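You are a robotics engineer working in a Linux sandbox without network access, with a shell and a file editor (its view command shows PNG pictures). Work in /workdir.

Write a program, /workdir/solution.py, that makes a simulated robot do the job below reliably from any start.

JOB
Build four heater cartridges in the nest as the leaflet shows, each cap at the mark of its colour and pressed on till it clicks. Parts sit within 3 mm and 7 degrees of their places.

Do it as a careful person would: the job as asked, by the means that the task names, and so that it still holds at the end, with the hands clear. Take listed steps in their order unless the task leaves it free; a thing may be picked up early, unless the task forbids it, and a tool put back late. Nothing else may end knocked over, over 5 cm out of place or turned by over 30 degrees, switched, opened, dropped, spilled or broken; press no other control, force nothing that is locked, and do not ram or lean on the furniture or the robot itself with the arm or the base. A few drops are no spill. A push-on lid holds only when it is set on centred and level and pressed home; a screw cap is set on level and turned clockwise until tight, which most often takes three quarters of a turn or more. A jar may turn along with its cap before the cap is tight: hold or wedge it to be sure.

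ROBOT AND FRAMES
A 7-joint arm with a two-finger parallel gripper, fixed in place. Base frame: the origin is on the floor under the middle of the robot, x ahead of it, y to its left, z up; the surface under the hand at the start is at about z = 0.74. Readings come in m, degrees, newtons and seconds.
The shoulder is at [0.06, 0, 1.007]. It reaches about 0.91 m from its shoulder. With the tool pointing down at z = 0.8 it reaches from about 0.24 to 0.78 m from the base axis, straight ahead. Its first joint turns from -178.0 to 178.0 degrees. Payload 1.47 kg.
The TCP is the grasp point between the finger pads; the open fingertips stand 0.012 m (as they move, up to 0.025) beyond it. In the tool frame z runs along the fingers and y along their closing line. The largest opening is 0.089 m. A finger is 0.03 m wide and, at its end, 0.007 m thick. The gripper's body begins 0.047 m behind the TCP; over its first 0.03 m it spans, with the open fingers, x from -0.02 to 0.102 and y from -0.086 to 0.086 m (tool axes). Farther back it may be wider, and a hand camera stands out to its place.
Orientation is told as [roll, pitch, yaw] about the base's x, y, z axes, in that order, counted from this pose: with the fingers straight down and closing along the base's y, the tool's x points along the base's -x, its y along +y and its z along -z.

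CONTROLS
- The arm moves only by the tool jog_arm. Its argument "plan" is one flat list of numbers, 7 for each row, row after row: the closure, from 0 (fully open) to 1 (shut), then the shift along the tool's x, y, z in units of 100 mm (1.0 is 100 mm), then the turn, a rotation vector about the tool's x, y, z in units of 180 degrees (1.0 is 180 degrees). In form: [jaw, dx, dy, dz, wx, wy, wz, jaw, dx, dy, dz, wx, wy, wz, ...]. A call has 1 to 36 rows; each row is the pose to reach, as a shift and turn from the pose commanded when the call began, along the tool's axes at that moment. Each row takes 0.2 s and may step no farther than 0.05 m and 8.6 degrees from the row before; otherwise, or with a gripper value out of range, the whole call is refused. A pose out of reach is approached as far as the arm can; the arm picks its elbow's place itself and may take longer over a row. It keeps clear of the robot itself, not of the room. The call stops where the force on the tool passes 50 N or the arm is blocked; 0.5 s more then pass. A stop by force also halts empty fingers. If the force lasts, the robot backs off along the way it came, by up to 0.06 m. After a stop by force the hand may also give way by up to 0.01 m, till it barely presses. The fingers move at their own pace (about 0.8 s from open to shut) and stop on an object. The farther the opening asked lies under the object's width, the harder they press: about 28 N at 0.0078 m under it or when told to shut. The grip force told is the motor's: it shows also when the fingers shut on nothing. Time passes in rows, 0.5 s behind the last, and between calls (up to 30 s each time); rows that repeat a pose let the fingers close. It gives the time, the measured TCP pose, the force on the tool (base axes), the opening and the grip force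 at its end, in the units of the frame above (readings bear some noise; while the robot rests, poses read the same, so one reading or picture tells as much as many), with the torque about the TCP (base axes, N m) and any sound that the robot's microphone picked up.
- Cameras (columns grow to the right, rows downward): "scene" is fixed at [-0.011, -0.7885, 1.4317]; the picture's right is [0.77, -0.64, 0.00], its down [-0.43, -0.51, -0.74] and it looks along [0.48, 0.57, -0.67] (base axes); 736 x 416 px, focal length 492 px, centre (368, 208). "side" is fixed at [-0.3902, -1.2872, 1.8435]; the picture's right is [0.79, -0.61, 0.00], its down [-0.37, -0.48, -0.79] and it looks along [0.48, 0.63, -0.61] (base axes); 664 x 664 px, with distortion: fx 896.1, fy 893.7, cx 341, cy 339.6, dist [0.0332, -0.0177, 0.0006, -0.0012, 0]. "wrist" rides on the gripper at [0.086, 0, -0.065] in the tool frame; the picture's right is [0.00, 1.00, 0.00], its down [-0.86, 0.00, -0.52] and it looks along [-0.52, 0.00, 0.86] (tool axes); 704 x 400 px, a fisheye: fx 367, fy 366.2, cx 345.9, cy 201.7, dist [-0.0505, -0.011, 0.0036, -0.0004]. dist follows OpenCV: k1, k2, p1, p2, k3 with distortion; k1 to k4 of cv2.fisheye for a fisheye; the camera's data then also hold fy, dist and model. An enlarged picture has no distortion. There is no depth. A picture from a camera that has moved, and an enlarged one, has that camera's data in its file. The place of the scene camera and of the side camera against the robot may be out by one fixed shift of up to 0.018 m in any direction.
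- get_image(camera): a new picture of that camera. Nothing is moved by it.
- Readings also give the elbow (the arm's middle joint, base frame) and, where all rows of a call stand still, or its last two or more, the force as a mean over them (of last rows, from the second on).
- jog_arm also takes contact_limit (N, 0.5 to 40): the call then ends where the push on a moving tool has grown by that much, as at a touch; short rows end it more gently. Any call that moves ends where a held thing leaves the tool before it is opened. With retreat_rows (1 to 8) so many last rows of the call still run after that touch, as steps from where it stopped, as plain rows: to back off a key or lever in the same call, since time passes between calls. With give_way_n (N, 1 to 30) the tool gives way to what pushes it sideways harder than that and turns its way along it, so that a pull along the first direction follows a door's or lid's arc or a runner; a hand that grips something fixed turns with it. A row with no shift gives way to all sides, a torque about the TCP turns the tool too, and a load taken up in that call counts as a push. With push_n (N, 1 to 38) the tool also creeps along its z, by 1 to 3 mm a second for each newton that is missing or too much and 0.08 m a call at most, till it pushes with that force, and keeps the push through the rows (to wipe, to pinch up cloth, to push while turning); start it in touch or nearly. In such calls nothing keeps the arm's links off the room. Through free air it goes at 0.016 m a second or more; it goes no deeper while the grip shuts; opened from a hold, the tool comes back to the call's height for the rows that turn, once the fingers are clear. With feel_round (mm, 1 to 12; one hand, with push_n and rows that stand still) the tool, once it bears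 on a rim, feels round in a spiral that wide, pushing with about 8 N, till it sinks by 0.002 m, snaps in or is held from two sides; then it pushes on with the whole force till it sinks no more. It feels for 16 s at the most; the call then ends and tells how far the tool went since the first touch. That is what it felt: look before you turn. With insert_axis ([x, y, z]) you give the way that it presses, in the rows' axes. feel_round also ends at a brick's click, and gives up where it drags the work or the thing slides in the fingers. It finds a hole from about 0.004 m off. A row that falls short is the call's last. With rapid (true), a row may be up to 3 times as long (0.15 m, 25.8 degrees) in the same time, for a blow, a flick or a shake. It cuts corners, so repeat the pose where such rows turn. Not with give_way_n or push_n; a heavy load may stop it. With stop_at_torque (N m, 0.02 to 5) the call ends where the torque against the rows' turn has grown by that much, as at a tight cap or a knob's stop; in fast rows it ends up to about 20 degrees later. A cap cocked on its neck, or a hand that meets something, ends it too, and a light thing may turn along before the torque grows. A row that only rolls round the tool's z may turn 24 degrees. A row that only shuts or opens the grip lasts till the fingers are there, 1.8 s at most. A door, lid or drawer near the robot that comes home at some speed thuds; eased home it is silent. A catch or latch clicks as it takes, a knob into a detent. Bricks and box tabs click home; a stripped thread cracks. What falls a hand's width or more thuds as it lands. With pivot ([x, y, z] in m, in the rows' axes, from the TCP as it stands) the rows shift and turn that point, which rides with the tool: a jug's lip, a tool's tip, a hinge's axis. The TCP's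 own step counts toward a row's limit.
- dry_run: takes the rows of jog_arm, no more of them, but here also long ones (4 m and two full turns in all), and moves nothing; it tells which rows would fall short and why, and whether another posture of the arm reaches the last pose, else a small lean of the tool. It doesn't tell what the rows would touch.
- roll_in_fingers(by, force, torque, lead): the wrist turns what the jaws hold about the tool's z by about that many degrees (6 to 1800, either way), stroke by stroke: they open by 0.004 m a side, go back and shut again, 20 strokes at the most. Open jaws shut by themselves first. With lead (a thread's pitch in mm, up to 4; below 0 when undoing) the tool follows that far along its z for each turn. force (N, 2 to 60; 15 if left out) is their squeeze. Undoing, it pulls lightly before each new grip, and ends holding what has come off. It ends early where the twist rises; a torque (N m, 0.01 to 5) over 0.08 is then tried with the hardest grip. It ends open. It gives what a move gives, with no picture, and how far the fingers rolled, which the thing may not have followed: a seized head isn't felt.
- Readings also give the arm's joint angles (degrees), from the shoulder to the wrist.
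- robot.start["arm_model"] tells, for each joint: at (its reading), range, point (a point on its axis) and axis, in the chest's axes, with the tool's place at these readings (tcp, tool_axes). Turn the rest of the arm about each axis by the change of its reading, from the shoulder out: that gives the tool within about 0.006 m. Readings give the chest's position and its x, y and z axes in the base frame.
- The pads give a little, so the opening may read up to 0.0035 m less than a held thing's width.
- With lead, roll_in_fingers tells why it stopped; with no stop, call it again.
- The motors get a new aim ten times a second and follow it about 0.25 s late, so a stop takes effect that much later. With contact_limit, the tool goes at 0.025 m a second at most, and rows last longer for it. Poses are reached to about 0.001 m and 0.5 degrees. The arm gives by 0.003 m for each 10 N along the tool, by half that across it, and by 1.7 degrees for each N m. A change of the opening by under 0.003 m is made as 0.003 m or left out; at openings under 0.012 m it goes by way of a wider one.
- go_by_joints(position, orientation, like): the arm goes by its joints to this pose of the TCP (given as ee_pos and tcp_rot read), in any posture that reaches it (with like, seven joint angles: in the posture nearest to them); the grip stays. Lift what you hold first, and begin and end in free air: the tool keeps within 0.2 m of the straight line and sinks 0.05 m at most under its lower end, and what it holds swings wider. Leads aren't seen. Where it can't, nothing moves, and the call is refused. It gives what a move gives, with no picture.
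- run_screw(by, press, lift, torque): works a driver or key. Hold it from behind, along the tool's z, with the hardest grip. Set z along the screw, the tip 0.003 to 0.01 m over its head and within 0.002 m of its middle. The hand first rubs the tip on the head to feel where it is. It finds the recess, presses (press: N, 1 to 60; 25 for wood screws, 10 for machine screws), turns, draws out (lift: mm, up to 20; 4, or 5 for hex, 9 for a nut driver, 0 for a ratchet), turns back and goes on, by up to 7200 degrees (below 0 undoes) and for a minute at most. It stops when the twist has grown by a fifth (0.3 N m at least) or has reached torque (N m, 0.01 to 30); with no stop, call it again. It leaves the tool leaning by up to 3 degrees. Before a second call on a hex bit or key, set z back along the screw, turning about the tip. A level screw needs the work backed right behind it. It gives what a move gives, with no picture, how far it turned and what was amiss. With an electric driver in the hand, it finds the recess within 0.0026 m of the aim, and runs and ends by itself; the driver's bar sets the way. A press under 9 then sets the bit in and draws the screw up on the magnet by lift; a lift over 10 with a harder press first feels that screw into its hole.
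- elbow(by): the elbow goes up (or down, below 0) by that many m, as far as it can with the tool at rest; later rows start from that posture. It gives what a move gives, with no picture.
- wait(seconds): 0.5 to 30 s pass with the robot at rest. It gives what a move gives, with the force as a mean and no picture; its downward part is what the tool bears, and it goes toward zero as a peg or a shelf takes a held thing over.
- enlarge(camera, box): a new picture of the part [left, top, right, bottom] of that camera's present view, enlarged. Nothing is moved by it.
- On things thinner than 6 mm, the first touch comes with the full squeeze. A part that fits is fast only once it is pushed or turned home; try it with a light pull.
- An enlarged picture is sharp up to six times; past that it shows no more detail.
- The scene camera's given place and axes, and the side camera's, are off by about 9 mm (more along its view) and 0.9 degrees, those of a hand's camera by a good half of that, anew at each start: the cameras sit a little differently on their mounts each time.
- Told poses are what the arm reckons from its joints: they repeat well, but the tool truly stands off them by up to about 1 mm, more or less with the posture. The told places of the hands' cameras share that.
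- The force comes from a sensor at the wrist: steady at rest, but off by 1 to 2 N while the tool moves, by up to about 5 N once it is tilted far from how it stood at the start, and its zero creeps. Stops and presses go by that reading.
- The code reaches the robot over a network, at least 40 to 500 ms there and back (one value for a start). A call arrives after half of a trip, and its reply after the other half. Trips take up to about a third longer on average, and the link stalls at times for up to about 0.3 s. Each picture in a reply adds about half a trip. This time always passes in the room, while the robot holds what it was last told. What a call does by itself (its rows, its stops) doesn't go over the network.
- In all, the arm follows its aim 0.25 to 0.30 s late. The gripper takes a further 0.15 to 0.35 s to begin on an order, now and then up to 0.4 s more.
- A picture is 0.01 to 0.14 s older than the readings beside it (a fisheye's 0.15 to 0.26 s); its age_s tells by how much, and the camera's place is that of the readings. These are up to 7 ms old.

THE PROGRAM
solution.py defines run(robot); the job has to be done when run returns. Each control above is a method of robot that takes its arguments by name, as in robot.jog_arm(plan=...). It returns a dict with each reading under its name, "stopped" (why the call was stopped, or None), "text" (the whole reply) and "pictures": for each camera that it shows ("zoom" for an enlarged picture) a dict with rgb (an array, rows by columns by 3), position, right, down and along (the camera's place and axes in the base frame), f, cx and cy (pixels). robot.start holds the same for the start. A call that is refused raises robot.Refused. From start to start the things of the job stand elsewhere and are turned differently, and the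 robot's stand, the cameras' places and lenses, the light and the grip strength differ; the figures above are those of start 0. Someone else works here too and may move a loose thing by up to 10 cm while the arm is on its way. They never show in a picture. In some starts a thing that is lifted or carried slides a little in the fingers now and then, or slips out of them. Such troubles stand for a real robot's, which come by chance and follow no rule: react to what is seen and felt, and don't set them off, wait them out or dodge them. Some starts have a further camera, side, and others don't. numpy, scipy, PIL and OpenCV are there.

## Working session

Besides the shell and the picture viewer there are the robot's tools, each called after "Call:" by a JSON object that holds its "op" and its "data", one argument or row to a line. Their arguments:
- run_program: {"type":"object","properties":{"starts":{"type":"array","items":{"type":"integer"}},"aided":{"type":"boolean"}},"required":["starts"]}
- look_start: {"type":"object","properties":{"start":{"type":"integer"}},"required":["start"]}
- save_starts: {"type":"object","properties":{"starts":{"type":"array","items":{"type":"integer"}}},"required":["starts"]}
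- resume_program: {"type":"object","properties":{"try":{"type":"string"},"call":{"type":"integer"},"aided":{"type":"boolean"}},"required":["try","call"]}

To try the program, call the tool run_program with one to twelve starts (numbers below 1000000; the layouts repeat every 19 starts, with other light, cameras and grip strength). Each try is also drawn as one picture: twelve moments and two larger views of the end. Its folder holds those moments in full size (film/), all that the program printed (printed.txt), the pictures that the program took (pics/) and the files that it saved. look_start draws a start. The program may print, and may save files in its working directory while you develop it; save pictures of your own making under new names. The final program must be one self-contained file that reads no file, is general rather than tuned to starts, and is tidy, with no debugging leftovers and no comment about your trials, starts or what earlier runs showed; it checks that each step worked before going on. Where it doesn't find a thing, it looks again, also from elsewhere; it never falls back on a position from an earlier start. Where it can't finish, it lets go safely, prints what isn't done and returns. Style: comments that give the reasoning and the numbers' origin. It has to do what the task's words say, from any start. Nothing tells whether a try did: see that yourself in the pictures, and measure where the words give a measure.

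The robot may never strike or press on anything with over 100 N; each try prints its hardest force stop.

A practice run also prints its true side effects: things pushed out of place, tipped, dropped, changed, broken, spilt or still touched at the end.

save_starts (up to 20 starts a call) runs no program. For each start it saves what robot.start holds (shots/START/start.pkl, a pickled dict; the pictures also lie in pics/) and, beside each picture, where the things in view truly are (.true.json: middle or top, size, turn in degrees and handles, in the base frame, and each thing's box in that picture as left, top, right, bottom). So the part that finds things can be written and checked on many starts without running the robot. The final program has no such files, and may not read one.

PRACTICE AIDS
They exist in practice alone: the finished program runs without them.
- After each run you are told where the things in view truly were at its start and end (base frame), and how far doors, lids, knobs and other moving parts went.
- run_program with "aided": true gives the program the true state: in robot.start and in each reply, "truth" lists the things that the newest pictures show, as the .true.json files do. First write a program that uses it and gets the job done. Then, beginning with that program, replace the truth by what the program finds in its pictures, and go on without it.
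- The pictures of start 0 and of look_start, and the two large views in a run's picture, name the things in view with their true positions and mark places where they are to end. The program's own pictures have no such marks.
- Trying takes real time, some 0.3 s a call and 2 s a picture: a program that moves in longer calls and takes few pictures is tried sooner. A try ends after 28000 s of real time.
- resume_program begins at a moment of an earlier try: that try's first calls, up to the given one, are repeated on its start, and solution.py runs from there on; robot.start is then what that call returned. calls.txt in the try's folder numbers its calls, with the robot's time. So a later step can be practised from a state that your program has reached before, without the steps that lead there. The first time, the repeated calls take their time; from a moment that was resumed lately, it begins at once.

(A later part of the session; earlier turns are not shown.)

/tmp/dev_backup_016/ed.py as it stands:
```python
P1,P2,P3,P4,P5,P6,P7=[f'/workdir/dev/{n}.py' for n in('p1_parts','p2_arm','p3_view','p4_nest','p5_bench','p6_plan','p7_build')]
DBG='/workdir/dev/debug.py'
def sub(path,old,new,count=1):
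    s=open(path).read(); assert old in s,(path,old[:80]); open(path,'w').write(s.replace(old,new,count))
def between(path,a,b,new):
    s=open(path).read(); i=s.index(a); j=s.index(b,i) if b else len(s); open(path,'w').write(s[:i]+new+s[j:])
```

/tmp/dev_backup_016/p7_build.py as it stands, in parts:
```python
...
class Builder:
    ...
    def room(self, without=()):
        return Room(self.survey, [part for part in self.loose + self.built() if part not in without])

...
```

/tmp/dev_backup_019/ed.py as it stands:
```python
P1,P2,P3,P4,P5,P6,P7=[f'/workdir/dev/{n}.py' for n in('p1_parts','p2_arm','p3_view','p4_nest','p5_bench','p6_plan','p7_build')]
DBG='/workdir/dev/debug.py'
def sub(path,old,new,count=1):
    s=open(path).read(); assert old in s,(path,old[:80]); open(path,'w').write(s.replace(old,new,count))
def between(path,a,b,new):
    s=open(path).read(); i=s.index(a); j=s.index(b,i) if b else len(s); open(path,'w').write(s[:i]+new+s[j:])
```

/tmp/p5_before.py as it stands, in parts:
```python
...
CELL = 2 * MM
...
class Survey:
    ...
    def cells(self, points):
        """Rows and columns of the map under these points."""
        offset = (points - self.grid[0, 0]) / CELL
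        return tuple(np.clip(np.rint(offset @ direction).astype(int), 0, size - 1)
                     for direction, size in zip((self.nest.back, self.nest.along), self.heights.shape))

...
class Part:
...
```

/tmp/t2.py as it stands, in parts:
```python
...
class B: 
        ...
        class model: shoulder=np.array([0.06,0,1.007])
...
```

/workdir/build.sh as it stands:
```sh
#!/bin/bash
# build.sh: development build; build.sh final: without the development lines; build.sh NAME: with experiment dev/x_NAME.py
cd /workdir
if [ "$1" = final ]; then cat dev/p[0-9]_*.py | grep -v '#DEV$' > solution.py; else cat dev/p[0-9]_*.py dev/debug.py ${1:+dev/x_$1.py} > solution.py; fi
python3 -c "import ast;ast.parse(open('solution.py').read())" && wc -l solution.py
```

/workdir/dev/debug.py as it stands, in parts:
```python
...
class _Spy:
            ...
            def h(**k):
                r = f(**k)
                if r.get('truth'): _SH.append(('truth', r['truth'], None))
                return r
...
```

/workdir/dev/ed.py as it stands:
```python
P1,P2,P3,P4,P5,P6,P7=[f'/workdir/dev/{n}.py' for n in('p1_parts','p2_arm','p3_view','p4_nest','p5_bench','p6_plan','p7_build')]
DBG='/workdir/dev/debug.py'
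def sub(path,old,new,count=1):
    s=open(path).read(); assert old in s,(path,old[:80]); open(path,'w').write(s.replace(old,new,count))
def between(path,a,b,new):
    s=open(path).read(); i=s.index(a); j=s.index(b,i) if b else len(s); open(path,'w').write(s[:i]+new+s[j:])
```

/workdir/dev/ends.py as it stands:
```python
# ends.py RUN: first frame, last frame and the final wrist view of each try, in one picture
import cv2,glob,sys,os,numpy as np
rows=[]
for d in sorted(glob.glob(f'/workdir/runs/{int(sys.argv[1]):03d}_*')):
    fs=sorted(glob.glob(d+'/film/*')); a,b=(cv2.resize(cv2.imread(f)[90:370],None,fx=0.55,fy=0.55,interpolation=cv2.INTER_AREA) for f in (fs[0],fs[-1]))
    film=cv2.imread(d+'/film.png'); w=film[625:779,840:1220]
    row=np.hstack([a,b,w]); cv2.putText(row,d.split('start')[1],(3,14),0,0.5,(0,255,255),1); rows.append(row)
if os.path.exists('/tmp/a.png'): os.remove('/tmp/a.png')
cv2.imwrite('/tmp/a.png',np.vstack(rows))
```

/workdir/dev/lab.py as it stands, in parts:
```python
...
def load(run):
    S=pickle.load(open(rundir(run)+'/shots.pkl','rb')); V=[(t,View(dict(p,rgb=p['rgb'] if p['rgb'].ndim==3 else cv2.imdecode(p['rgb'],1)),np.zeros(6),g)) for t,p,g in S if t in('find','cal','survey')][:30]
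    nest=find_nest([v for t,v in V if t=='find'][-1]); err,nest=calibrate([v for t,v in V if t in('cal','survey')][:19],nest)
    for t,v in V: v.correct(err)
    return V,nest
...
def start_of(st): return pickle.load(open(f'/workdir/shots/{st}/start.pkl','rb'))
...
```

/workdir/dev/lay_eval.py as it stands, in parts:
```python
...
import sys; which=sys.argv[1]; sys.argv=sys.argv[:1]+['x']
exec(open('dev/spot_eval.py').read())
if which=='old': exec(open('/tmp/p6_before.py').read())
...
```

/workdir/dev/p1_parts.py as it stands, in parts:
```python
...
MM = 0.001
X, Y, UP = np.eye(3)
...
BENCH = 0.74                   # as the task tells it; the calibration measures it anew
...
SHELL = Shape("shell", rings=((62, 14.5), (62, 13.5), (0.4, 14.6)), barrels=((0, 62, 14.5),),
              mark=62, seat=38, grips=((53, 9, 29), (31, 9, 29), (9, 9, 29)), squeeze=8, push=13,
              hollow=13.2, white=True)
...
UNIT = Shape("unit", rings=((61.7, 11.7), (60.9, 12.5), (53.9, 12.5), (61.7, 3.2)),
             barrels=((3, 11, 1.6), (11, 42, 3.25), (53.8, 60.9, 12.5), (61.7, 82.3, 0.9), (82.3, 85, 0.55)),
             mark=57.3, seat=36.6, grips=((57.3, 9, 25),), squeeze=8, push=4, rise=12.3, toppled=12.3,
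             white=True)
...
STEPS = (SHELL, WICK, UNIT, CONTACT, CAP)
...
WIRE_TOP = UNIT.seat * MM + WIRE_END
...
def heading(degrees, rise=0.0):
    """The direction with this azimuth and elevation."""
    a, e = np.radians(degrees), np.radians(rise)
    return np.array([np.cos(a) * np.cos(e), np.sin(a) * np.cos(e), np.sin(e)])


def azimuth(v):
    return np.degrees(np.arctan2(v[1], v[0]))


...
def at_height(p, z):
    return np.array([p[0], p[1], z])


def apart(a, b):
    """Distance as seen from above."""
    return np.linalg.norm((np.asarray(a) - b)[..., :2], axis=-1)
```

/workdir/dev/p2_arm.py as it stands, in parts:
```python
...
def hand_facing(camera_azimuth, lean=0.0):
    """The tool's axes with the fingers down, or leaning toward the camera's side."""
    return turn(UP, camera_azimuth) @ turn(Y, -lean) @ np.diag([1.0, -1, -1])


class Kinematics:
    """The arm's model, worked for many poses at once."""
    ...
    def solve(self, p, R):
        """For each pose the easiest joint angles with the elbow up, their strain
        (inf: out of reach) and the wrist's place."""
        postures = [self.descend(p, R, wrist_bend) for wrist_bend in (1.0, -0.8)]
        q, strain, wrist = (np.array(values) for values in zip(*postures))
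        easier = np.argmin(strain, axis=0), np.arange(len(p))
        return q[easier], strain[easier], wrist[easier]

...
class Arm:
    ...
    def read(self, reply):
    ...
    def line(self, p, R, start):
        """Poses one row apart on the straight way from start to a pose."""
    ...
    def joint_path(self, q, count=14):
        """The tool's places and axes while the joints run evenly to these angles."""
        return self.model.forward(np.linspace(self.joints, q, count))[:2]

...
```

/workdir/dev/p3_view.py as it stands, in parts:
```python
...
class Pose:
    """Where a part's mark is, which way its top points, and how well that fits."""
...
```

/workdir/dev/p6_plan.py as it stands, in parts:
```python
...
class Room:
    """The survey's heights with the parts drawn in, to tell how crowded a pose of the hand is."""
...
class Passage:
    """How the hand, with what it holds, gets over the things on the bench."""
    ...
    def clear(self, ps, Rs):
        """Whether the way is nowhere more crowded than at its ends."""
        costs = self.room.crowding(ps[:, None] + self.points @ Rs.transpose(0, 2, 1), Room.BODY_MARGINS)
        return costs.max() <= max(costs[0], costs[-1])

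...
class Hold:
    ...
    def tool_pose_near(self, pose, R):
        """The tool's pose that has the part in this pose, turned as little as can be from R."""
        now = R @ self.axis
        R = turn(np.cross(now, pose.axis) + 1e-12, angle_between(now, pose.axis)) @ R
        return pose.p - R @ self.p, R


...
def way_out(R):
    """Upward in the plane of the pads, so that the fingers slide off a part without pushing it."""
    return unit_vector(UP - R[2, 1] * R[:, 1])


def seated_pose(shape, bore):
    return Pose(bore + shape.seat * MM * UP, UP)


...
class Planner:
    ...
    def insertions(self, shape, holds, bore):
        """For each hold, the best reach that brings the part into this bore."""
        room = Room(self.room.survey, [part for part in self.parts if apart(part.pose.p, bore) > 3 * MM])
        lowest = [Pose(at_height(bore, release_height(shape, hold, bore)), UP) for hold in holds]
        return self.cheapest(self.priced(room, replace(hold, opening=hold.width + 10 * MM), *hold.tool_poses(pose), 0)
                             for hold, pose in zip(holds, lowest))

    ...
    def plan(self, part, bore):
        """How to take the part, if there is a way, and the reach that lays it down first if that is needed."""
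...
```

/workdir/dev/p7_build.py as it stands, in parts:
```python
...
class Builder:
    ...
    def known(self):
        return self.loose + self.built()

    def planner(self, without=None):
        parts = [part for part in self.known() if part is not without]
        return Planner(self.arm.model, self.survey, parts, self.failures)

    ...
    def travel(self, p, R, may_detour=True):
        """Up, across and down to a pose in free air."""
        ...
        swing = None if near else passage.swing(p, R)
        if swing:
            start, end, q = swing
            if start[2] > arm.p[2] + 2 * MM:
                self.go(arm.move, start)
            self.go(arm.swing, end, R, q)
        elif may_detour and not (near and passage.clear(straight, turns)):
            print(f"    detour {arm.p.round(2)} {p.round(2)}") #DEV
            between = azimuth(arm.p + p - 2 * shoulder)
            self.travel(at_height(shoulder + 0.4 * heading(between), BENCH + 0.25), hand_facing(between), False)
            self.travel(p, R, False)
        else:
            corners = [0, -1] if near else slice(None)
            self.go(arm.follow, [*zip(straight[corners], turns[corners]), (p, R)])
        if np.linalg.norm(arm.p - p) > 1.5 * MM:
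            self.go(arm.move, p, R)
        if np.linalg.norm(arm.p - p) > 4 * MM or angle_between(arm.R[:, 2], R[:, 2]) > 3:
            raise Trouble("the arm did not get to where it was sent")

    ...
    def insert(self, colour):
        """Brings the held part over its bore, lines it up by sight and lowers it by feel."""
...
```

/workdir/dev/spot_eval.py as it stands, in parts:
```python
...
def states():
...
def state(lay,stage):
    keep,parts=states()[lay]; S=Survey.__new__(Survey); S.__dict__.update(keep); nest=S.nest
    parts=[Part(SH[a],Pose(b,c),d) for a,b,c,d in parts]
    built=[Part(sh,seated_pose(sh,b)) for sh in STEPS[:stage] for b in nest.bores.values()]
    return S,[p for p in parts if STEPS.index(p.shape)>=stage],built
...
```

View /tmp/a.png

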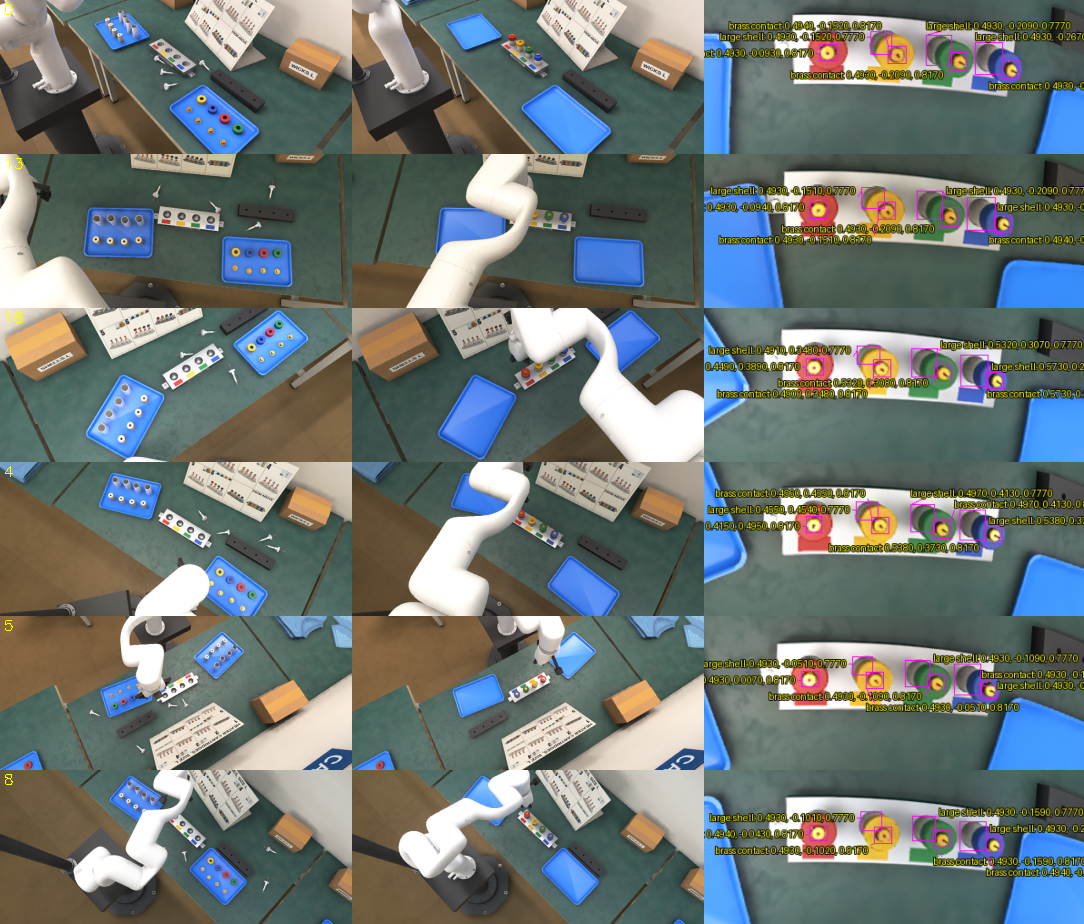

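```bash
cd /workdir && cat > dev/carry_eval.py <<'E'
# how near the bench's edge, and how high, each ordinary carry passes (no robot)
import sys; sys.argv=sys.argv[:1]+['x']
exec(open('dev/spot_eval.py').read())
class FakeArm(Arm):
    def __init__(s,model): s.model=model; s.path=[]; s.kinds=[]; s.grip_force=20
    def put(s,p,R): s.p,s.R=p,R; s.joints=s.model.solve(p[None],R[None])[0][0]
    def follow(s,corners,**o):
        poses=[(s.p,s.R)]
        for c in corners: poses+=s.line(*c,start=poses[-1])
        s.path+=poses; s.put(*poses[-1])
        if len(corners)>1: s.kinds.append('line'+('' if s.ok(poses) else '!'))
    def swing(s,p,R,q):
        s.path+=list(zip(*s.joint_path(q))); s.p,s.R,s.joints=p,R,q; s.kinds.append('sw')
class C(Builder):
    def __init__(s): pass
    def expect_held(s): pass
_print=print
for lay in [int(x) for x in os.environ.get("L","").split()] or sorted(states()):
    S,loose,built=state(lay,0); nest=S.nest; edge=CELL*(ndimage.distance_transform_edt(~S.floor)-ndimage.distance_transform_edt(S.floor))
    b=C(); b.arm=FakeArm(Kinematics(start_of(lay))); b.survey=S; b.nest=nest; b.loose=loose; b.stacks={c:[] for c in nest.bores}; b.failures=[]; out=[]; worst={}
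    def ok(poses):
        ps,Rs=map(np.array,zip(*poses)); return Passage(Room(S,b.known()),b.arm,[]).clear(ps,Rs)
    b.arm.ok=ok
    def carry(part,pick,p,R):
        global print
        b.arm.put(pick.p+0.035*way_out(pick.R),pick.R); b.arm.gap=pick.hold.width; b.held,b.hold=part,pick.hold; b.arm.path=[]; b.arm.kinds=[]
        print=lambda *a,**k:None
        b.travel(p,R); print=_print
        P=np.array([p+R@pick.hold.p for p,R in b.arm.path]); c=S.cells(P); e=np.where(S.trays[c],1,edge[c]); i=e.argmin()
        return e[i],P[i,2]-nest.bench,'+'.join(b.arm.kinds)
    for shape in STEPS:
        for colour,stack in reversed(b.stacks.items()):
            bore=nest.bores[colour]
            for _ in range(3):
                for part in [p for p in b.loose if p.shape is shape and p.colour in ('',colour)]:
                    pick,laying=b.planner(without=part).plan(part,bore)
                    if pick: break
                b.loose.remove(part)
                if laying:
                    r=carry(part,pick,laying.p+0.025*UP,laying.R)
                    pose=Pose(laying.p+laying.R@pick.hold.p-0.002*UP,laying.R@pick.hold.axis); b.loose.insert(0,Part(shape,pose,part.colour))
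                else:
                    ins,=b.planner().insertions(shape,[pick.hold],bore)
                    top=bore[2]+(0,SHELL.seat*MM,SHELL.seat*MM,WIRE_TOP,WIRE_TOP)[len(stack)]
                    r=carry(part,pick,*pick.hold.tool_pose_near(Pose(at_height(bore,top+12*MM+shape.below),UP),ins.R))
                if shape is UNIT and (r[0]<0.13 or r[2]!='sw'): out.append(f"U{'L' if laying else ''} e{100*r[0]:.0f} h{100*r[1]:.0f} {r[2]}")
                worst[shape.name[:2]]=min(worst.get(shape.name[:2],1),r[0])
                if not laying: break
            stack.append(Part(shape,seated_pose(shape,bore)))
    print(lay,' '.join(f'{k}{100*v:.0f}' for k,v in worst.items()),'|',' | '.join(out),flush=True)
E
(L="0 1 2 3 4 5 6 7 8" timeout 570 python3 dev/carry_eval.py > /tmp/c1.txt 2>&1 &) ; L="9 10 11 12 13 14 15 16 17 18" timeout 570 python3 dev/carry_eval.py > /tmp/c2.txt 2>&1; sleep 5; cat /tmp/c1.txt /tmp/c2.txt
```

```text
0 sh24 wi20 un10 co17 ca21 | U e10 h16 sw
1 sh25 wi22 un16 co17 ca20 | U e16 h23 sw+sw
2 sh25 wi25 un7 co17 ca22 | U e7 h5 sw
3 sh25 wi22 un9 co16 ca19 | UL e27 h22 sw+sw | UL e9 h5 sw | U e24 h18 sw+sw
4 sh25 wi24 un15 co15 ca19 | 
5 sh25 wi21 un9 co17 ca21 | UL e20 h23 line!+sw | U e22 h23 sw+sw | U e9 h18 sw
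6 sh25 wi22 un0 co17 ca22 | U e3 h5 sw | U e0 h5 sw
7 sh25 wi24 un3 co19 ca23 | U e3 h5 sw
8 sh25 wi19 un8 co19 ca23 | U e8 h5 sw | UL e18 h22 sw+sw | U e17 h23 sw+sw
9 sh24 wi21 un7 co17 ca19 | U e7 h26 sw+sw
10 sh23 wi18 un20 co19 ca22 | 
11 sh25 wi25 un20 co18 ca21 | UL e20 h22 sw+sw
12 sh25 wi22 un7 co17 ca21 | U e7 h5 sw
13 sh23 wi21 un20 co17 ca19 | UL e20 h22 sw+sw | UL e26 h22 sw+sw
14 sh24 wi20 un2 co17 ca20 | UL e2 h5 sw | UL e14 h23 sw+sw | UL e14 h23 sw+sw | U e8 h5 sw+sw
15 sh25 wi21 un7 co17 ca22 | U e7 h5 sw
16 sh25 wi24 un15 co17 ca21 | 
17 sh24 wi20 un12 co18 ca23 | UL e14 h22 sw+sw | U e12 h5 sw
18 sh24 wi19 un10 co17 ca18 | U e10 h5 sw
```

```bash
cd /workdir && sed -e "s/return Passage(Room(S,b.known()),b.arm,\[\]).clear(ps,Rs)/pa=Passage(Room(S,b.known()),b.arm,[]); _print(ps[0].round(2),ps[-1].round(2),pa.room.crowding(ps[:,None]+pa.points@Rs.transpose(0,2,1),Room.BODY_MARGINS)); return pa.clear(ps,Rs)/" dev/carry_eval.py > /tmp/ce_new.py && sed -e "s#^class FakeArm#exec(open('/tmp/p6_before.py').read())\nclass FakeArm#" /tmp/ce_new.py > /tmp/ce_old.py && (L=5 python3 /tmp/ce_old.py > /tmp/c1.txt 2>&1 &) ; L=5 python3 /tmp/ce_new.py; sleep 8; cat /tmp/c1.txt; grep -n -B5 -A3 "detour \[ 0.69" runs/045_start5/log.txt | cut -c1-150
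```

```text
[ 0.69 -0.42  0.8 ] [ 0.45 -0.07  0.99] [0.  0.  0.  inf 1.4 0.  0.  0.  0.  0.  0.  0.  0.  0.  0.  0.  0. ]
5 sh25 wi21 un9 co17 ca21 | UL e20 h23 line!+sw | U e22 h23 sw+sw | U e9 h18 sw
[ 0.69 -0.42  0.8 ] [0.46 0.02 0.99] [0.  0.  0.  inf inf 0.4 0.  0.  0.  0.  0.  0.  0.  0.  0.  0.  0. ]
5 sh25 wi21 un8 co17 ca21 | UL e8 h10 line!+sw | U e8 h5 sw | U e9 h18 sw
152-  #74 t1116 seated wick fit 0.80 p [0.4915 0.0056 0.793 ] off-vertical 0.0 off [-0.3 -0.7  0.4]
153-unit blue: at [ 0.6928 -0.4183  0.7536] [0.88 0.42 0.21] fit 0.60 tilt -100 [ 4.  0. 21.] cost 3.5 lay 1.2
154-    detour [0.46 0.01 0.89] [ 0.69 -0.42  0.81]
155-  #75 t1132 pick unit fit 0.76 p [ 0.6958 -0.4177  0.7536] off-vertical 78.1 
156-    grip 24.9 27.4 f [-0.55  0.39 -0.12]
157:    detour [ 0.69 -0.42  0.81] [0.44 0.22 0.81]
158-  #76 t1166 inspect unit fit 0.50 p [0.4385 0.221  0.7578] off-vertical 77.7 
159-unit blue: at [0.4385 0.221  0.7578] [-0.45  0.87  0.21] fit 0.50 tilt 50 [ 8.  0. 16.] cost 1.0 
160-  #77 t1174 pick unit fit 0.85 p [0.4396 0.22   0.7578] off-vertical 77.7 
```

```bash
cd /workdir && python3 - <<'E'
s=open('/workdir/dev/carry_eval.py').read()
s=s.replace("return Passage(Room(S,b.known()),b.arm,[]).clear(ps,Rs)","""pa=Passage(Room(S,b.known()),b.arm,[]); P=ps[:,None]+pa.points@Rs.transpose(0,2,1); d=pa.room.heights[S.cells(P)]-P[...,2]
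        _print((d.max(1)*1000).round(), P[3][d[3].argmax()].round(3), pa.points[d[3].argmax()].round(3))
        im=np.zeros(S.mat.shape+(3,),np.uint8); im[S.mat]=(70,90,40); im[S.trays]=(220,120,30); h=pa.room.heights-nest.bench; im[h>0.025]=np.clip(80+600*h[h>0.025],0,255)[:,None]
        for i,c in ((0,(0,255,0)),(3,(0,0,255)),(6,(0,255,255))): r,cc=S.cells(P[i]); im[r,cc]=c
        os.remove('/tmp/a.png'); cv2.imwrite('/tmp/a.png',cv2.resize(im[::-1],None,fx=1.6,fy=1.6,interpolation=cv2.INTER_NEAREST)); sys.exit()""")
open('/tmp/ce3.py','w').write(s)
E
L=5 python3 /tmp/ce3.py; python3 - <<'E'
import json
for t in json.load(open('/workdir/shots/5/pics/000_side.true.json'))['things']:
    if not any(k in t['name'] for k in('large','brass')): print(t)
E
```

```text
[ -37.  -61.  -84.  -92.  -76.  -90. -110. -129. -139. -151. -150. -145. -119. -137. -144. -194. -194.] [ 0.686 -0.405  0.832] [-0.015  0.02   0.025]
```

View /tmp/a.png

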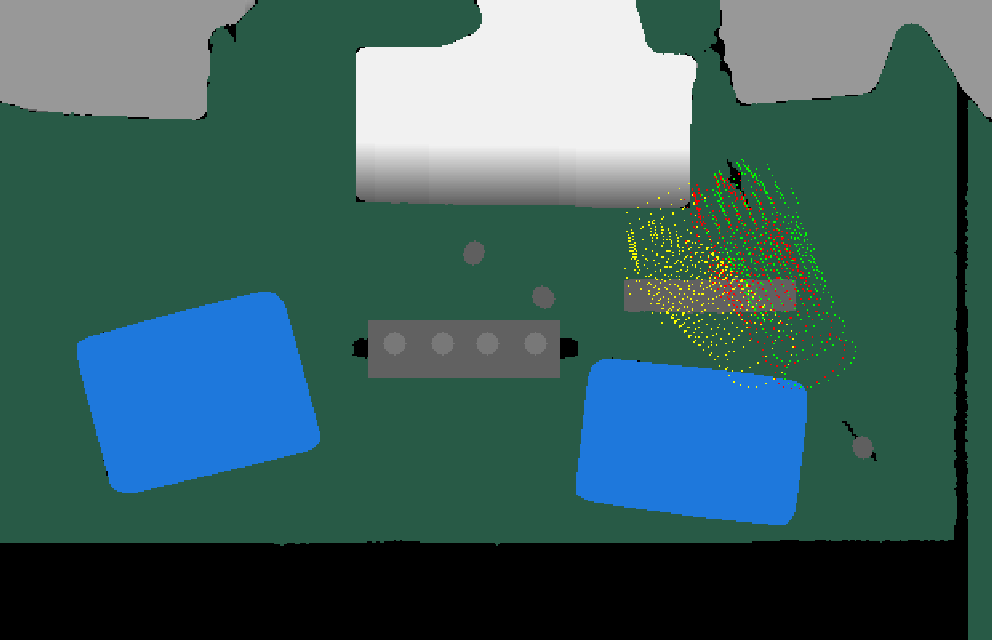

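```bash
cd /workdir && python3 - <<'E'
exec(open('/workdir/dev/ed.py').read())
sub(P7,'''            between = azimuth(arm.p + p - 2 * shoulder)
            self.travel(at_height(shoulder + 0.4 * heading(between), BENCH + 0.25), hand_facing(between), False)
''','''            # Just in front of the nest the hand is clear of the leaflet and still well over the bench.
            between, distance = azimuth(arm.p + p - 2 * shoulder), max(apart(self.nest.middle, shoulder) - 0.08, 0.4)
            self.travel(at_height(shoulder + distance * heading(between), BENCH + 0.25), hand_facing(between), False)
''')
E
(L="1 3 4 6 9 10 11" timeout 570 python3 dev/carry_eval.py > /tmp/c1.txt 2>&1 &) ; L="12 14 15 16 17 18" timeout 570 python3 dev/carry_eval.py > /tmp/c2.txt 2>&1; sleep 45; cat /tmp/c1.txt /tmp/c2.txt
```

```text
1 sh25 wi22 un18 co17 ca20 | U e18 h22 sw+sw
3 sh25 wi22 un9 co16 ca19 | UL e27 h22 sw+sw | UL e9 h5 sw | U e24 h18 sw+sw
4 sh25 wi24 un15 co15 ca19 | 
6 sh25 wi22 un0 co17 ca22 | U e3 h5 sw | U e0 h5 sw
9 sh24 wi21 un11 co17 ca19 | U e11 h5 sw+sw
10 sh23 wi18 un20 co19 ca22 | 
11 sh25 wi25 un20 co18 ca21 | UL e20 h22 sw+sw
12 sh25 wi22 un7 co17 ca21 | U e7 h5 sw
14 sh24 wi20 un2 co17 ca20 | UL e2 h5 sw | UL e16 h23 sw+sw | UL e16 h23 sw+sw | U e8 h5 sw+sw
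15 sh25 wi21 un7 co17 ca22 | U e7 h5 sw
16 sh25 wi24 un15 co17 ca21 | 
17 sh24 wi20 un12 co18 ca23 | UL e18 h22 sw+sw | U e12 h5 sw
18 sh24 wi19 un10 co17 ca18 | U e10 h5 sw
```

```bash
cd /workdir && ./build.sh final && awk 'length>120' solution.py | wc -l && grep -c -i -E "DEV|trace\(" solution.py; cp solution.py dev/final_046.py && md5sum solution.py && diff dev/final_041.py solution.py
```

```text
1999 solution.py
0
0
6f7f1500d2e520a5b5ae86eb80a8b6b9  solution.py
1039a1040,1046
>     @cached_property
>     def brink(self):
>         """For each place, by how much it is nearer to the bench's edge than 0.2 m, which is
>         about as far as a part that slips out may bounce and roll. A tray's walls keep it in."""
>         survey = self.survey
>         return np.maximum(0.2 - CELL * ndimage.distance_transform_edt(~survey.floor), 0) * ~survey.trays
> 
1041c1048,1049
<         """For each place, how far the flat and empty ground round it goes; less where it is hard to reach."""
---
>         """For each place, how far the flat and empty ground round it goes; less where
>         it is hard to reach, near the bench's edge or a long way from the nest."""
1044a1053
>         flat[:, [0, -1]] = False        # nothing is known beyond the map
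1046c1055,1056
<                 - np.maximum(0, np.abs(apart(survey.grid, shoulder) - 0.48) - 0.06) / 3)
---
>                 - np.maximum(0, np.abs(apart(survey.grid, shoulder) - 0.48) - 0.06) / 3
>                 - self.brink / 4 - apart(survey.grid, survey.nest.middle) / 40)
1048,1049c1058,1059
<     def free_spots(self, shoulder, count=4):
<         """Places to lay a part down, the roomiest first."""
---
>     def free_spots(self, shoulder, count=5):
>         """Places to lay a part down, the best first and spread over the bench."""
1054c1064
<             room[apart(grid, spots[-1]) < 0.07] -= 0.03
---
>             room[apart(grid, spots[-1]) < 0.12] -= 0.04
1278a1289
>             cost += 15 * self.room.brink[self.room.survey.cells(spot)]
1452,1453c1463,1465
<             between = azimuth(arm.p + p - 2 * shoulder)
<             self.travel(at_height(shoulder + 0.4 * heading(between), BENCH + 0.25), hand_facing(between), False)
---
>             # Just in front of the nest the hand is clear of the leaflet and still well over the bench.
>             between, distance = azimuth(arm.p + p - 2 * shoulder), max(apart(self.nest.middle, shoulder) - 0.08, 0.4)
>             self.travel(at_height(shoulder + distance * heading(between), BENCH + 0.25), hand_facing(between), False)
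```

Call:
{"op": "run_program", "data": {
  "starts": [10000,10001,10002,10003,10004,10005]
}}

```text
start 10000: the program ran to its end; ended at 1104 s after 657 calls; force stops 0; side effects: none; picture: runs/046_start10000/film.png
truly, at the start (base frame, m): large shell middle [0.274, 0.628, 0.775], turned -59.0 degrees; large wick middle [0.208, 0.589, 0.766], turned -59.0 degrees; large unit middle [0.816, -0.077, 0.75], turned -131.0 degrees; brass contact middle [0.578, 0.089, 0.75], turned -41.0 degrees; large shell middle [0.304, 0.583, 0.775], turned -59.0 degrees; large wick middle [0.232, 0.541, 0.766], turned -59.0 degrees; large unit middle [0.51, 0.021, 0.75], turned 44.0 degrees; brass contact middle [0.614, 0.048, 0.75], turned -41.0 degrees; large shell middle [0.326, 0.533, 0.775], turned -59.0 degrees; large wick middle [0.258, 0.493, 0.766], turned -59.0 degrees; large unit middle [0.625, -0.104, 0.75], turned -47.0 degrees; brass contact middle [0.658, 0.017, 0.75], turned -41.0 degrees; large shell middle [0.359, 0.49, 0.775], turned -59.0 degrees; large wick middle [0.291, 0.45, 0.766], turned -59.0 degrees; large unit middle [0.912, 0.119, 0.75], turned 57.0 degrees; brass contact middle [0.699, -0.018, 0.75], turned -41.0 degrees
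truly, at the end (base frame, m): large shell middle [0.45, 0.389, 0.777], turned -88.0 degrees; large wick middle [0.573, 0.266, 0.77], turned -101.0 degrees; large unit middle [0.532, 0.307, 0.792], turned 0.0 degrees; brass contact middle [0.45, 0.39, 0.817], turned -10.0 degrees; large shell middle [0.491, 0.348, 0.777], turned -89.0 degrees; large wick middle [0.45, 0.389, 0.77], turned -103.0 degrees; large unit middle [0.49, 0.348, 0.792], turned 136.0 degrees; brass contact middle [0.49, 0.348, 0.817], turned 0.0 degrees; large shell middle [0.532, 0.307, 0.777], turned -91.0 degrees; large wick middle [0.532, 0.307, 0.77], turned -107.0 degrees; large unit middle [0.573, 0.266, 0.792], turned 119.0 degrees; brass contact middle [0.532, 0.307, 0.817], turned -10.0 degrees; large shell middle [0.573, 0.266, 0.777], turned -79.0 degrees; large wick middle [0.491, 0.348, 0.77], turned -79.0 degrees; large unit middle [0.45, 0.39, 0.792], turned 114.0 degrees; brass contact middle [0.573, 0.266, 0.817], turned -10.0 degrees
All four cartridges are built.

start 10001: the program ran to its end; ended at 906 s after 675 calls; force stops 0; side effects: none; picture: runs/046_start10001/film.png
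truly, at the start (base frame, m): large shell middle [0.493, 0.322, 0.775], turned -77.0 degrees; large wick middle [0.418, 0.305, 0.766], turned -77.0 degrees; large unit middle [0.375, -0.037, 0.75], turned 20.0 degrees; brass contact middle [0.385, -0.324, 0.75], turned -87.0 degrees; large shell middle [0.507, 0.27, 0.775], turned -77.0 degrees; large wick middle [0.426, 0.252, 0.766], turned -77.0 degrees; large unit middle [0.264, -0.399, 0.749], turned 85.0 degrees; brass contact middle [0.38, -0.378, 0.75], turned -87.0 degrees; large shell middle [0.512, 0.216, 0.775], turned -77.0 degrees; large wick middle [0.435, 0.199, 0.766], turned -77.0 degrees; large unit middle [0.605, -0.028, 0.75], turned 73.0 degrees; brass contact middle [0.388, -0.432, 0.75], turned -87.0 degrees; large shell middle [0.53, 0.164, 0.775], turned -77.0 degrees; large wick middle [0.454, 0.147, 0.766], turned -77.0 degrees; large unit middle [0.59, -0.215, 0.75], turned -110.0 degrees; brass contact middle [0.391, -0.486, 0.75], turned -87.0 degrees
truly, at the end (base frame, m): large shell middle [0.493, 0.007, 0.777], turned -117.0 degrees; large wick middle [0.493, -0.051, 0.77], turned -127.0 degrees; large unit middle [0.493, -0.051, 0.792], turned 108.0 degrees; brass contact middle [0.493, -0.167, 0.817], turned -57.0 degrees; large shell middle [0.493, -0.051, 0.777], turned -118.0 degrees; large wick middle [0.494, 0.006, 0.77], turned -103.0 degrees; large unit middle [0.493, 0.007, 0.792], turned 53.0 degrees; brass contact middle [0.493, -0.051, 0.817], turned -47.0 degrees; large shell middle [0.493, -0.109, 0.777], turned -108.0 degrees; large wick middle [0.493, -0.167, 0.77], turned -125.0 degrees; large unit middle [0.493, -0.167, 0.792], turned 111.0 degrees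; brass contact middle [0.493, 0.007, 0.817], turned -36.0 degrees; large shell middle [0.493, -0.167, 0.777], turned -118.0 degrees; large wick middle [0.494, -0.109, 0.77], turned -114.0 degrees; large unit middle [0.493, -0.109, 0.792], turned -86.0 degrees; brass contact middle [0.493, -0.109, 0.817], turned -37.0 degrees
All four cartridges are built.

start 10002: the program ran to its end; ended at 1139 s after 653 calls; force stops 0; side effects: none; picture: runs/046_start10002/film.png
truly, at the start (base frame, m): large shell middle [0.443, 0.268, 0.775], turned -81.0 degrees; large wick middle [0.367, 0.256, 0.766], turned -81.0 degrees; large unit middle [0.314, -0.121, 0.75], turned 48.0 degrees; brass contact middle [0.394, -0.349, 0.75], turned -91.0 degrees; large shell middle [0.454, 0.215, 0.775], turned -81.0 degrees; large wick middle [0.371, 0.202, 0.766], turned -81.0 degrees; large unit middle [0.38, -0.229, 0.75], turned 147.0 degrees; brass contact middle [0.386, -0.403, 0.75], turned -91.0 degrees; large shell middle [0.455, 0.16, 0.775], turned -81.0 degrees; large wick middle [0.378, 0.148, 0.766], turned -81.0 degrees; large unit middle [0.726, -0.54, 0.75], turned -160.0 degrees; brass contact middle [0.39, -0.457, 0.75], turned -91.0 degrees; large shell middle [0.47, 0.108, 0.775], turned -81.0 degrees; large wick middle [0.392, 0.096, 0.766], turned -81.0 degrees; large unit middle [0.567, -0.639, 0.75], turned 112.0 degrees; brass contact middle [0.391, -0.511, 0.75], turned -91.0 degrees
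truly, at the end (base frame, m): large shell middle [0.493, -0.101, 0.777], turned -123.0 degrees; large wick middle [0.493, -0.043, 0.77], turned -132.0 degrees; large unit middle [0.493, -0.043, 0.792], turned 51.0 degrees; brass contact middle [0.493, -0.217, 0.817], turned -70.0 degrees; large shell middle [0.493, -0.159, 0.777], turned -131.0 degrees; large wick middle [0.493, -0.101, 0.77], turned -116.0 degrees; large unit middle [0.493, -0.217, 0.792], turned 172.0 degrees; brass contact middle [0.493, -0.043, 0.817], turned -49.0 degrees; large shell middle [0.493, -0.217, 0.777], turned -131.0 degrees; large wick middle [0.493, -0.217, 0.77], turned -134.0 degrees; large unit middle [0.494, -0.101, 0.792], turned -87.0 degrees; brass contact middle [0.493, -0.101, 0.817], turned -50.0 degrees; large shell middle [0.493, -0.043, 0.777], turned -101.0 degrees; large wick middle [0.493, -0.16, 0.77], turned -131.0 degrees; large unit middle [0.493, -0.16, 0.792], turned 92.0 degrees; brass contact middle [0.493, -0.16, 0.817], turned -52.0 degrees
All four cartridges are built.

start 10003: the program ran to its end; ended at 1029 s after 712 calls; force stops 0; side effects: none; picture: runs/046_start10003/film.png
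truly, at the start (base frame, m): large shell middle [0.256, 0.524, 0.775], turned -40.0 degrees; large wick middle [0.206, 0.465, 0.766], turned -40.0 degrees; large unit middle [0.616, 0.391, 0.75], turned -126.0 degrees; brass contact middle [0.608, 0.018, 0.75], turned -42.0 degrees; large shell middle [0.299, 0.491, 0.775], turned -40.0 degrees; large wick middle [0.245, 0.427, 0.766], turned -40.0 degrees; large unit middle [0.854, 0.193, 0.75], turned 53.0 degrees; brass contact middle [0.644, -0.024, 0.75], turned -42.0 degrees; large shell middle [0.336, 0.451, 0.775], turned -40.0 degrees; large wick middle [0.285, 0.391, 0.766], turned -40.0 degrees; large unit middle [0.54, 0.113, 0.75], turned -83.0 degrees; brass contact middle [0.687, -0.056, 0.75], turned -42.0 degrees; large shell middle [0.381, 0.421, 0.775], turned -40.0 degrees; large wick middle [0.331, 0.361, 0.766], turned -40.0 degrees; large unit middle [0.681, 0.293, 0.75], turned 18.0 degrees; brass contact middle [0.728, -0.092, 0.75], turned -42.0 degrees
truly, at the end (base frame, m): large shell middle [0.485, 0.354, 0.777], turned -70.0 degrees; large wick middle [0.485, 0.353, 0.77], turned -67.0 degrees; large unit middle [0.567, 0.271, 0.792], turned -5.0 degrees; brass contact middle [0.485, 0.353, 0.817], turned -2.0 degrees; large shell middle [0.526, 0.313, 0.777], turned -70.0 degrees; large wick middle [0.567, 0.271, 0.77], turned -73.0 degrees; large unit middle [0.526, 0.313, 0.792], turned 86.0 degrees; brass contact middle [0.567, 0.271, 0.817], turned -13.0 degrees; large shell middle [0.567, 0.272, 0.777], turned -73.0 degrees; large wick middle [0.609, 0.23, 0.77], turned -88.0 degrees; large unit middle [0.609, 0.23, 0.792], turned -137.0 degrees; brass contact middle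 [0.526, 0.312, 0.817], turned -13.0 degrees; large shell middle [0.608, 0.23, 0.777], turned -70.0 degrees; large wick middle [0.526, 0.312, 0.77], turned -69.0 degrees; large unit middle [0.485, 0.353, 0.792], turned -95.0 degrees; brass contact middle [0.608, 0.23, 0.817], turned -14.0 degrees
yellow contact: the contact is not in the fingers; looking again
All four cartridges are built.

start 10004: the program ran to its end; ended at 911 s after 665 calls; force stops 0; side effects: none; picture: runs/046_start10004/film.png
truly, at the start (base frame, m): large shell middle [0.164, 0.498, 0.775], turned -33.0 degrees; large wick middle [0.122, 0.434, 0.766], turned -33.0 degrees; large unit middle [0.787, -0.101, 0.75], turned 95.0 degrees; brass contact middle [0.512, 0.097, 0.75], turned -60.0 degrees; large shell middle [0.211, 0.472, 0.775], turned -33.0 degrees; large wick middle [0.165, 0.401, 0.766], turned -33.0 degrees; large unit middle [0.546, 0.273, 0.771], turned -126.0 degrees; brass contact middle [0.533, 0.046, 0.75], turned -60.0 degrees; large shell middle [0.252, 0.436, 0.775], turned -33.0 degrees; large wick middle [0.21, 0.37, 0.766], turned -33.0 degrees; large unit middle [0.535, 0.376, 0.75], turned 93.0 degrees; brass contact middle [0.564, 0.002, 0.75], turned -60.0 degrees; large shell middle [0.301, 0.412, 0.775], turned -33.0 degrees; large wick middle [0.259, 0.347, 0.766], turned -33.0 degrees; large unit middle [0.843, -0.004, 0.75], turned -1.0 degrees; brass contact middle [0.591, -0.045, 0.75], turned -60.0 degrees
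truly, at the end (base frame, m): large shell middle [0.414, 0.354, 0.777], turned -74.0 degrees; large wick middle [0.455, 0.312, 0.77], turned -56.0 degrees; large unit middle [0.497, 0.272, 0.792], turned -1.0 degrees; brass contact middle [0.414, 0.354, 0.817], turned -31.0 degrees; large shell middle [0.497, 0.272, 0.777], turned -83.0 degrees; large wick middle [0.414, 0.355, 0.77], turned -69.0 degrees; large unit middle [0.538, 0.231, 0.792], turned 61.0 degrees; brass contact middle [0.455, 0.313, 0.817], turned -32.0 degrees; large shell middle [0.537, 0.231, 0.777], turned -31.0 degrees; large wick middle [0.538, 0.231, 0.77], turned -76.0 degrees; large unit middle [0.414, 0.354, 0.792], turned 33.0 degrees; brass contact middle [0.538, 0.231, 0.817], turned -31.0 degrees; large shell middle [0.455, 0.313, 0.777], turned -54.0 degrees; large wick middle [0.497, 0.272, 0.77], turned -63.0 degrees; brass contact middle [0.496, 0.272, 0.817], turned -34.0 degrees; red cap middle [0.414, 0.354, 0.808], turned -21.0 degrees
All four cartridges are built.

start 10005: the program ran to its end; ended at 958 s after 636 calls; force stops 0; side effects: none; picture: runs/046_start10005/film.png
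truly, at the start (base frame, m): large shell middle [0.553, 0.293, 0.775], turned -85.0 degrees; large wick middle [0.476, 0.286, 0.766], turned -85.0 degrees; large unit middle [0.576, -0.06, 0.75], turned 85.0 degrees; brass contact middle [0.359, -0.404, 0.75], turned -82.0 degrees; large shell middle [0.561, 0.24, 0.775], turned -85.0 degrees; large wick middle [0.478, 0.232, 0.766], turned -85.0 degrees; large unit middle [0.601, -0.148, 0.75], turned 146.0 degrees; brass contact middle [0.359, -0.459, 0.75], turned -82.0 degrees; large shell middle [0.559, 0.185, 0.775], turned -85.0 degrees; large wick middle [0.481, 0.178, 0.766], turned -85.0 degrees; large unit middle [0.664, -0.553, 0.75], turned 101.0 degrees; brass contact middle [0.371, -0.512, 0.75], turned -82.0 degrees; large shell middle [0.57, 0.132, 0.775], turned -85.0 degrees; large wick middle [0.492, 0.125, 0.766], turned -85.0 degrees; large unit middle [0.647, -0.26, 0.75], turned 5.0 degrees; brass contact middle [0.379, -0.565, 0.75], turned -82.0 degrees
truly, at the end (base frame, m): large shell middle [0.493, -0.043, 0.777], turned -126.0 degrees; large wick middle [0.493, -0.159, 0.77], turned -125.0 degrees; large unit middle [0.493, -0.217, 0.792], turned -134.0 degrees; brass contact middle [0.493, -0.043, 0.817], turned -44.0 degrees; large shell middle [0.493, -0.101, 0.777], turned -114.0 degrees; large wick middle [0.493, -0.043, 0.77], turned -122.0 degrees; large unit middle [0.494, -0.159, 0.792], turned -14.0 degrees; brass contact middle [0.494, -0.159, 0.817], turned -42.0 degrees; large shell middle [0.493, -0.159, 0.777], turned -125.0 degrees; large wick middle [0.493, -0.102, 0.77], turned -115.0 degrees; large unit middle [0.493, -0.101, 0.792], turned 166.0 degrees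; brass contact middle [0.493, -0.101, 0.817], turned -33.0 degrees; large shell middle [0.493, -0.217, 0.777], turned -124.0 degrees; large wick middle [0.494, -0.217, 0.77], turned -136.0 degrees; large unit middle [0.493, -0.043, 0.792], turned -34.0 degrees; brass contact middle [0.493, -0.217, 0.817], turned -52.0 degrees
All four cartridges are built.
```

```bash
cd /workdir; python3 dev/ends.py 46 && cp /tmp/a.png /tmp/ends46.png
```

```text
(no output)
```

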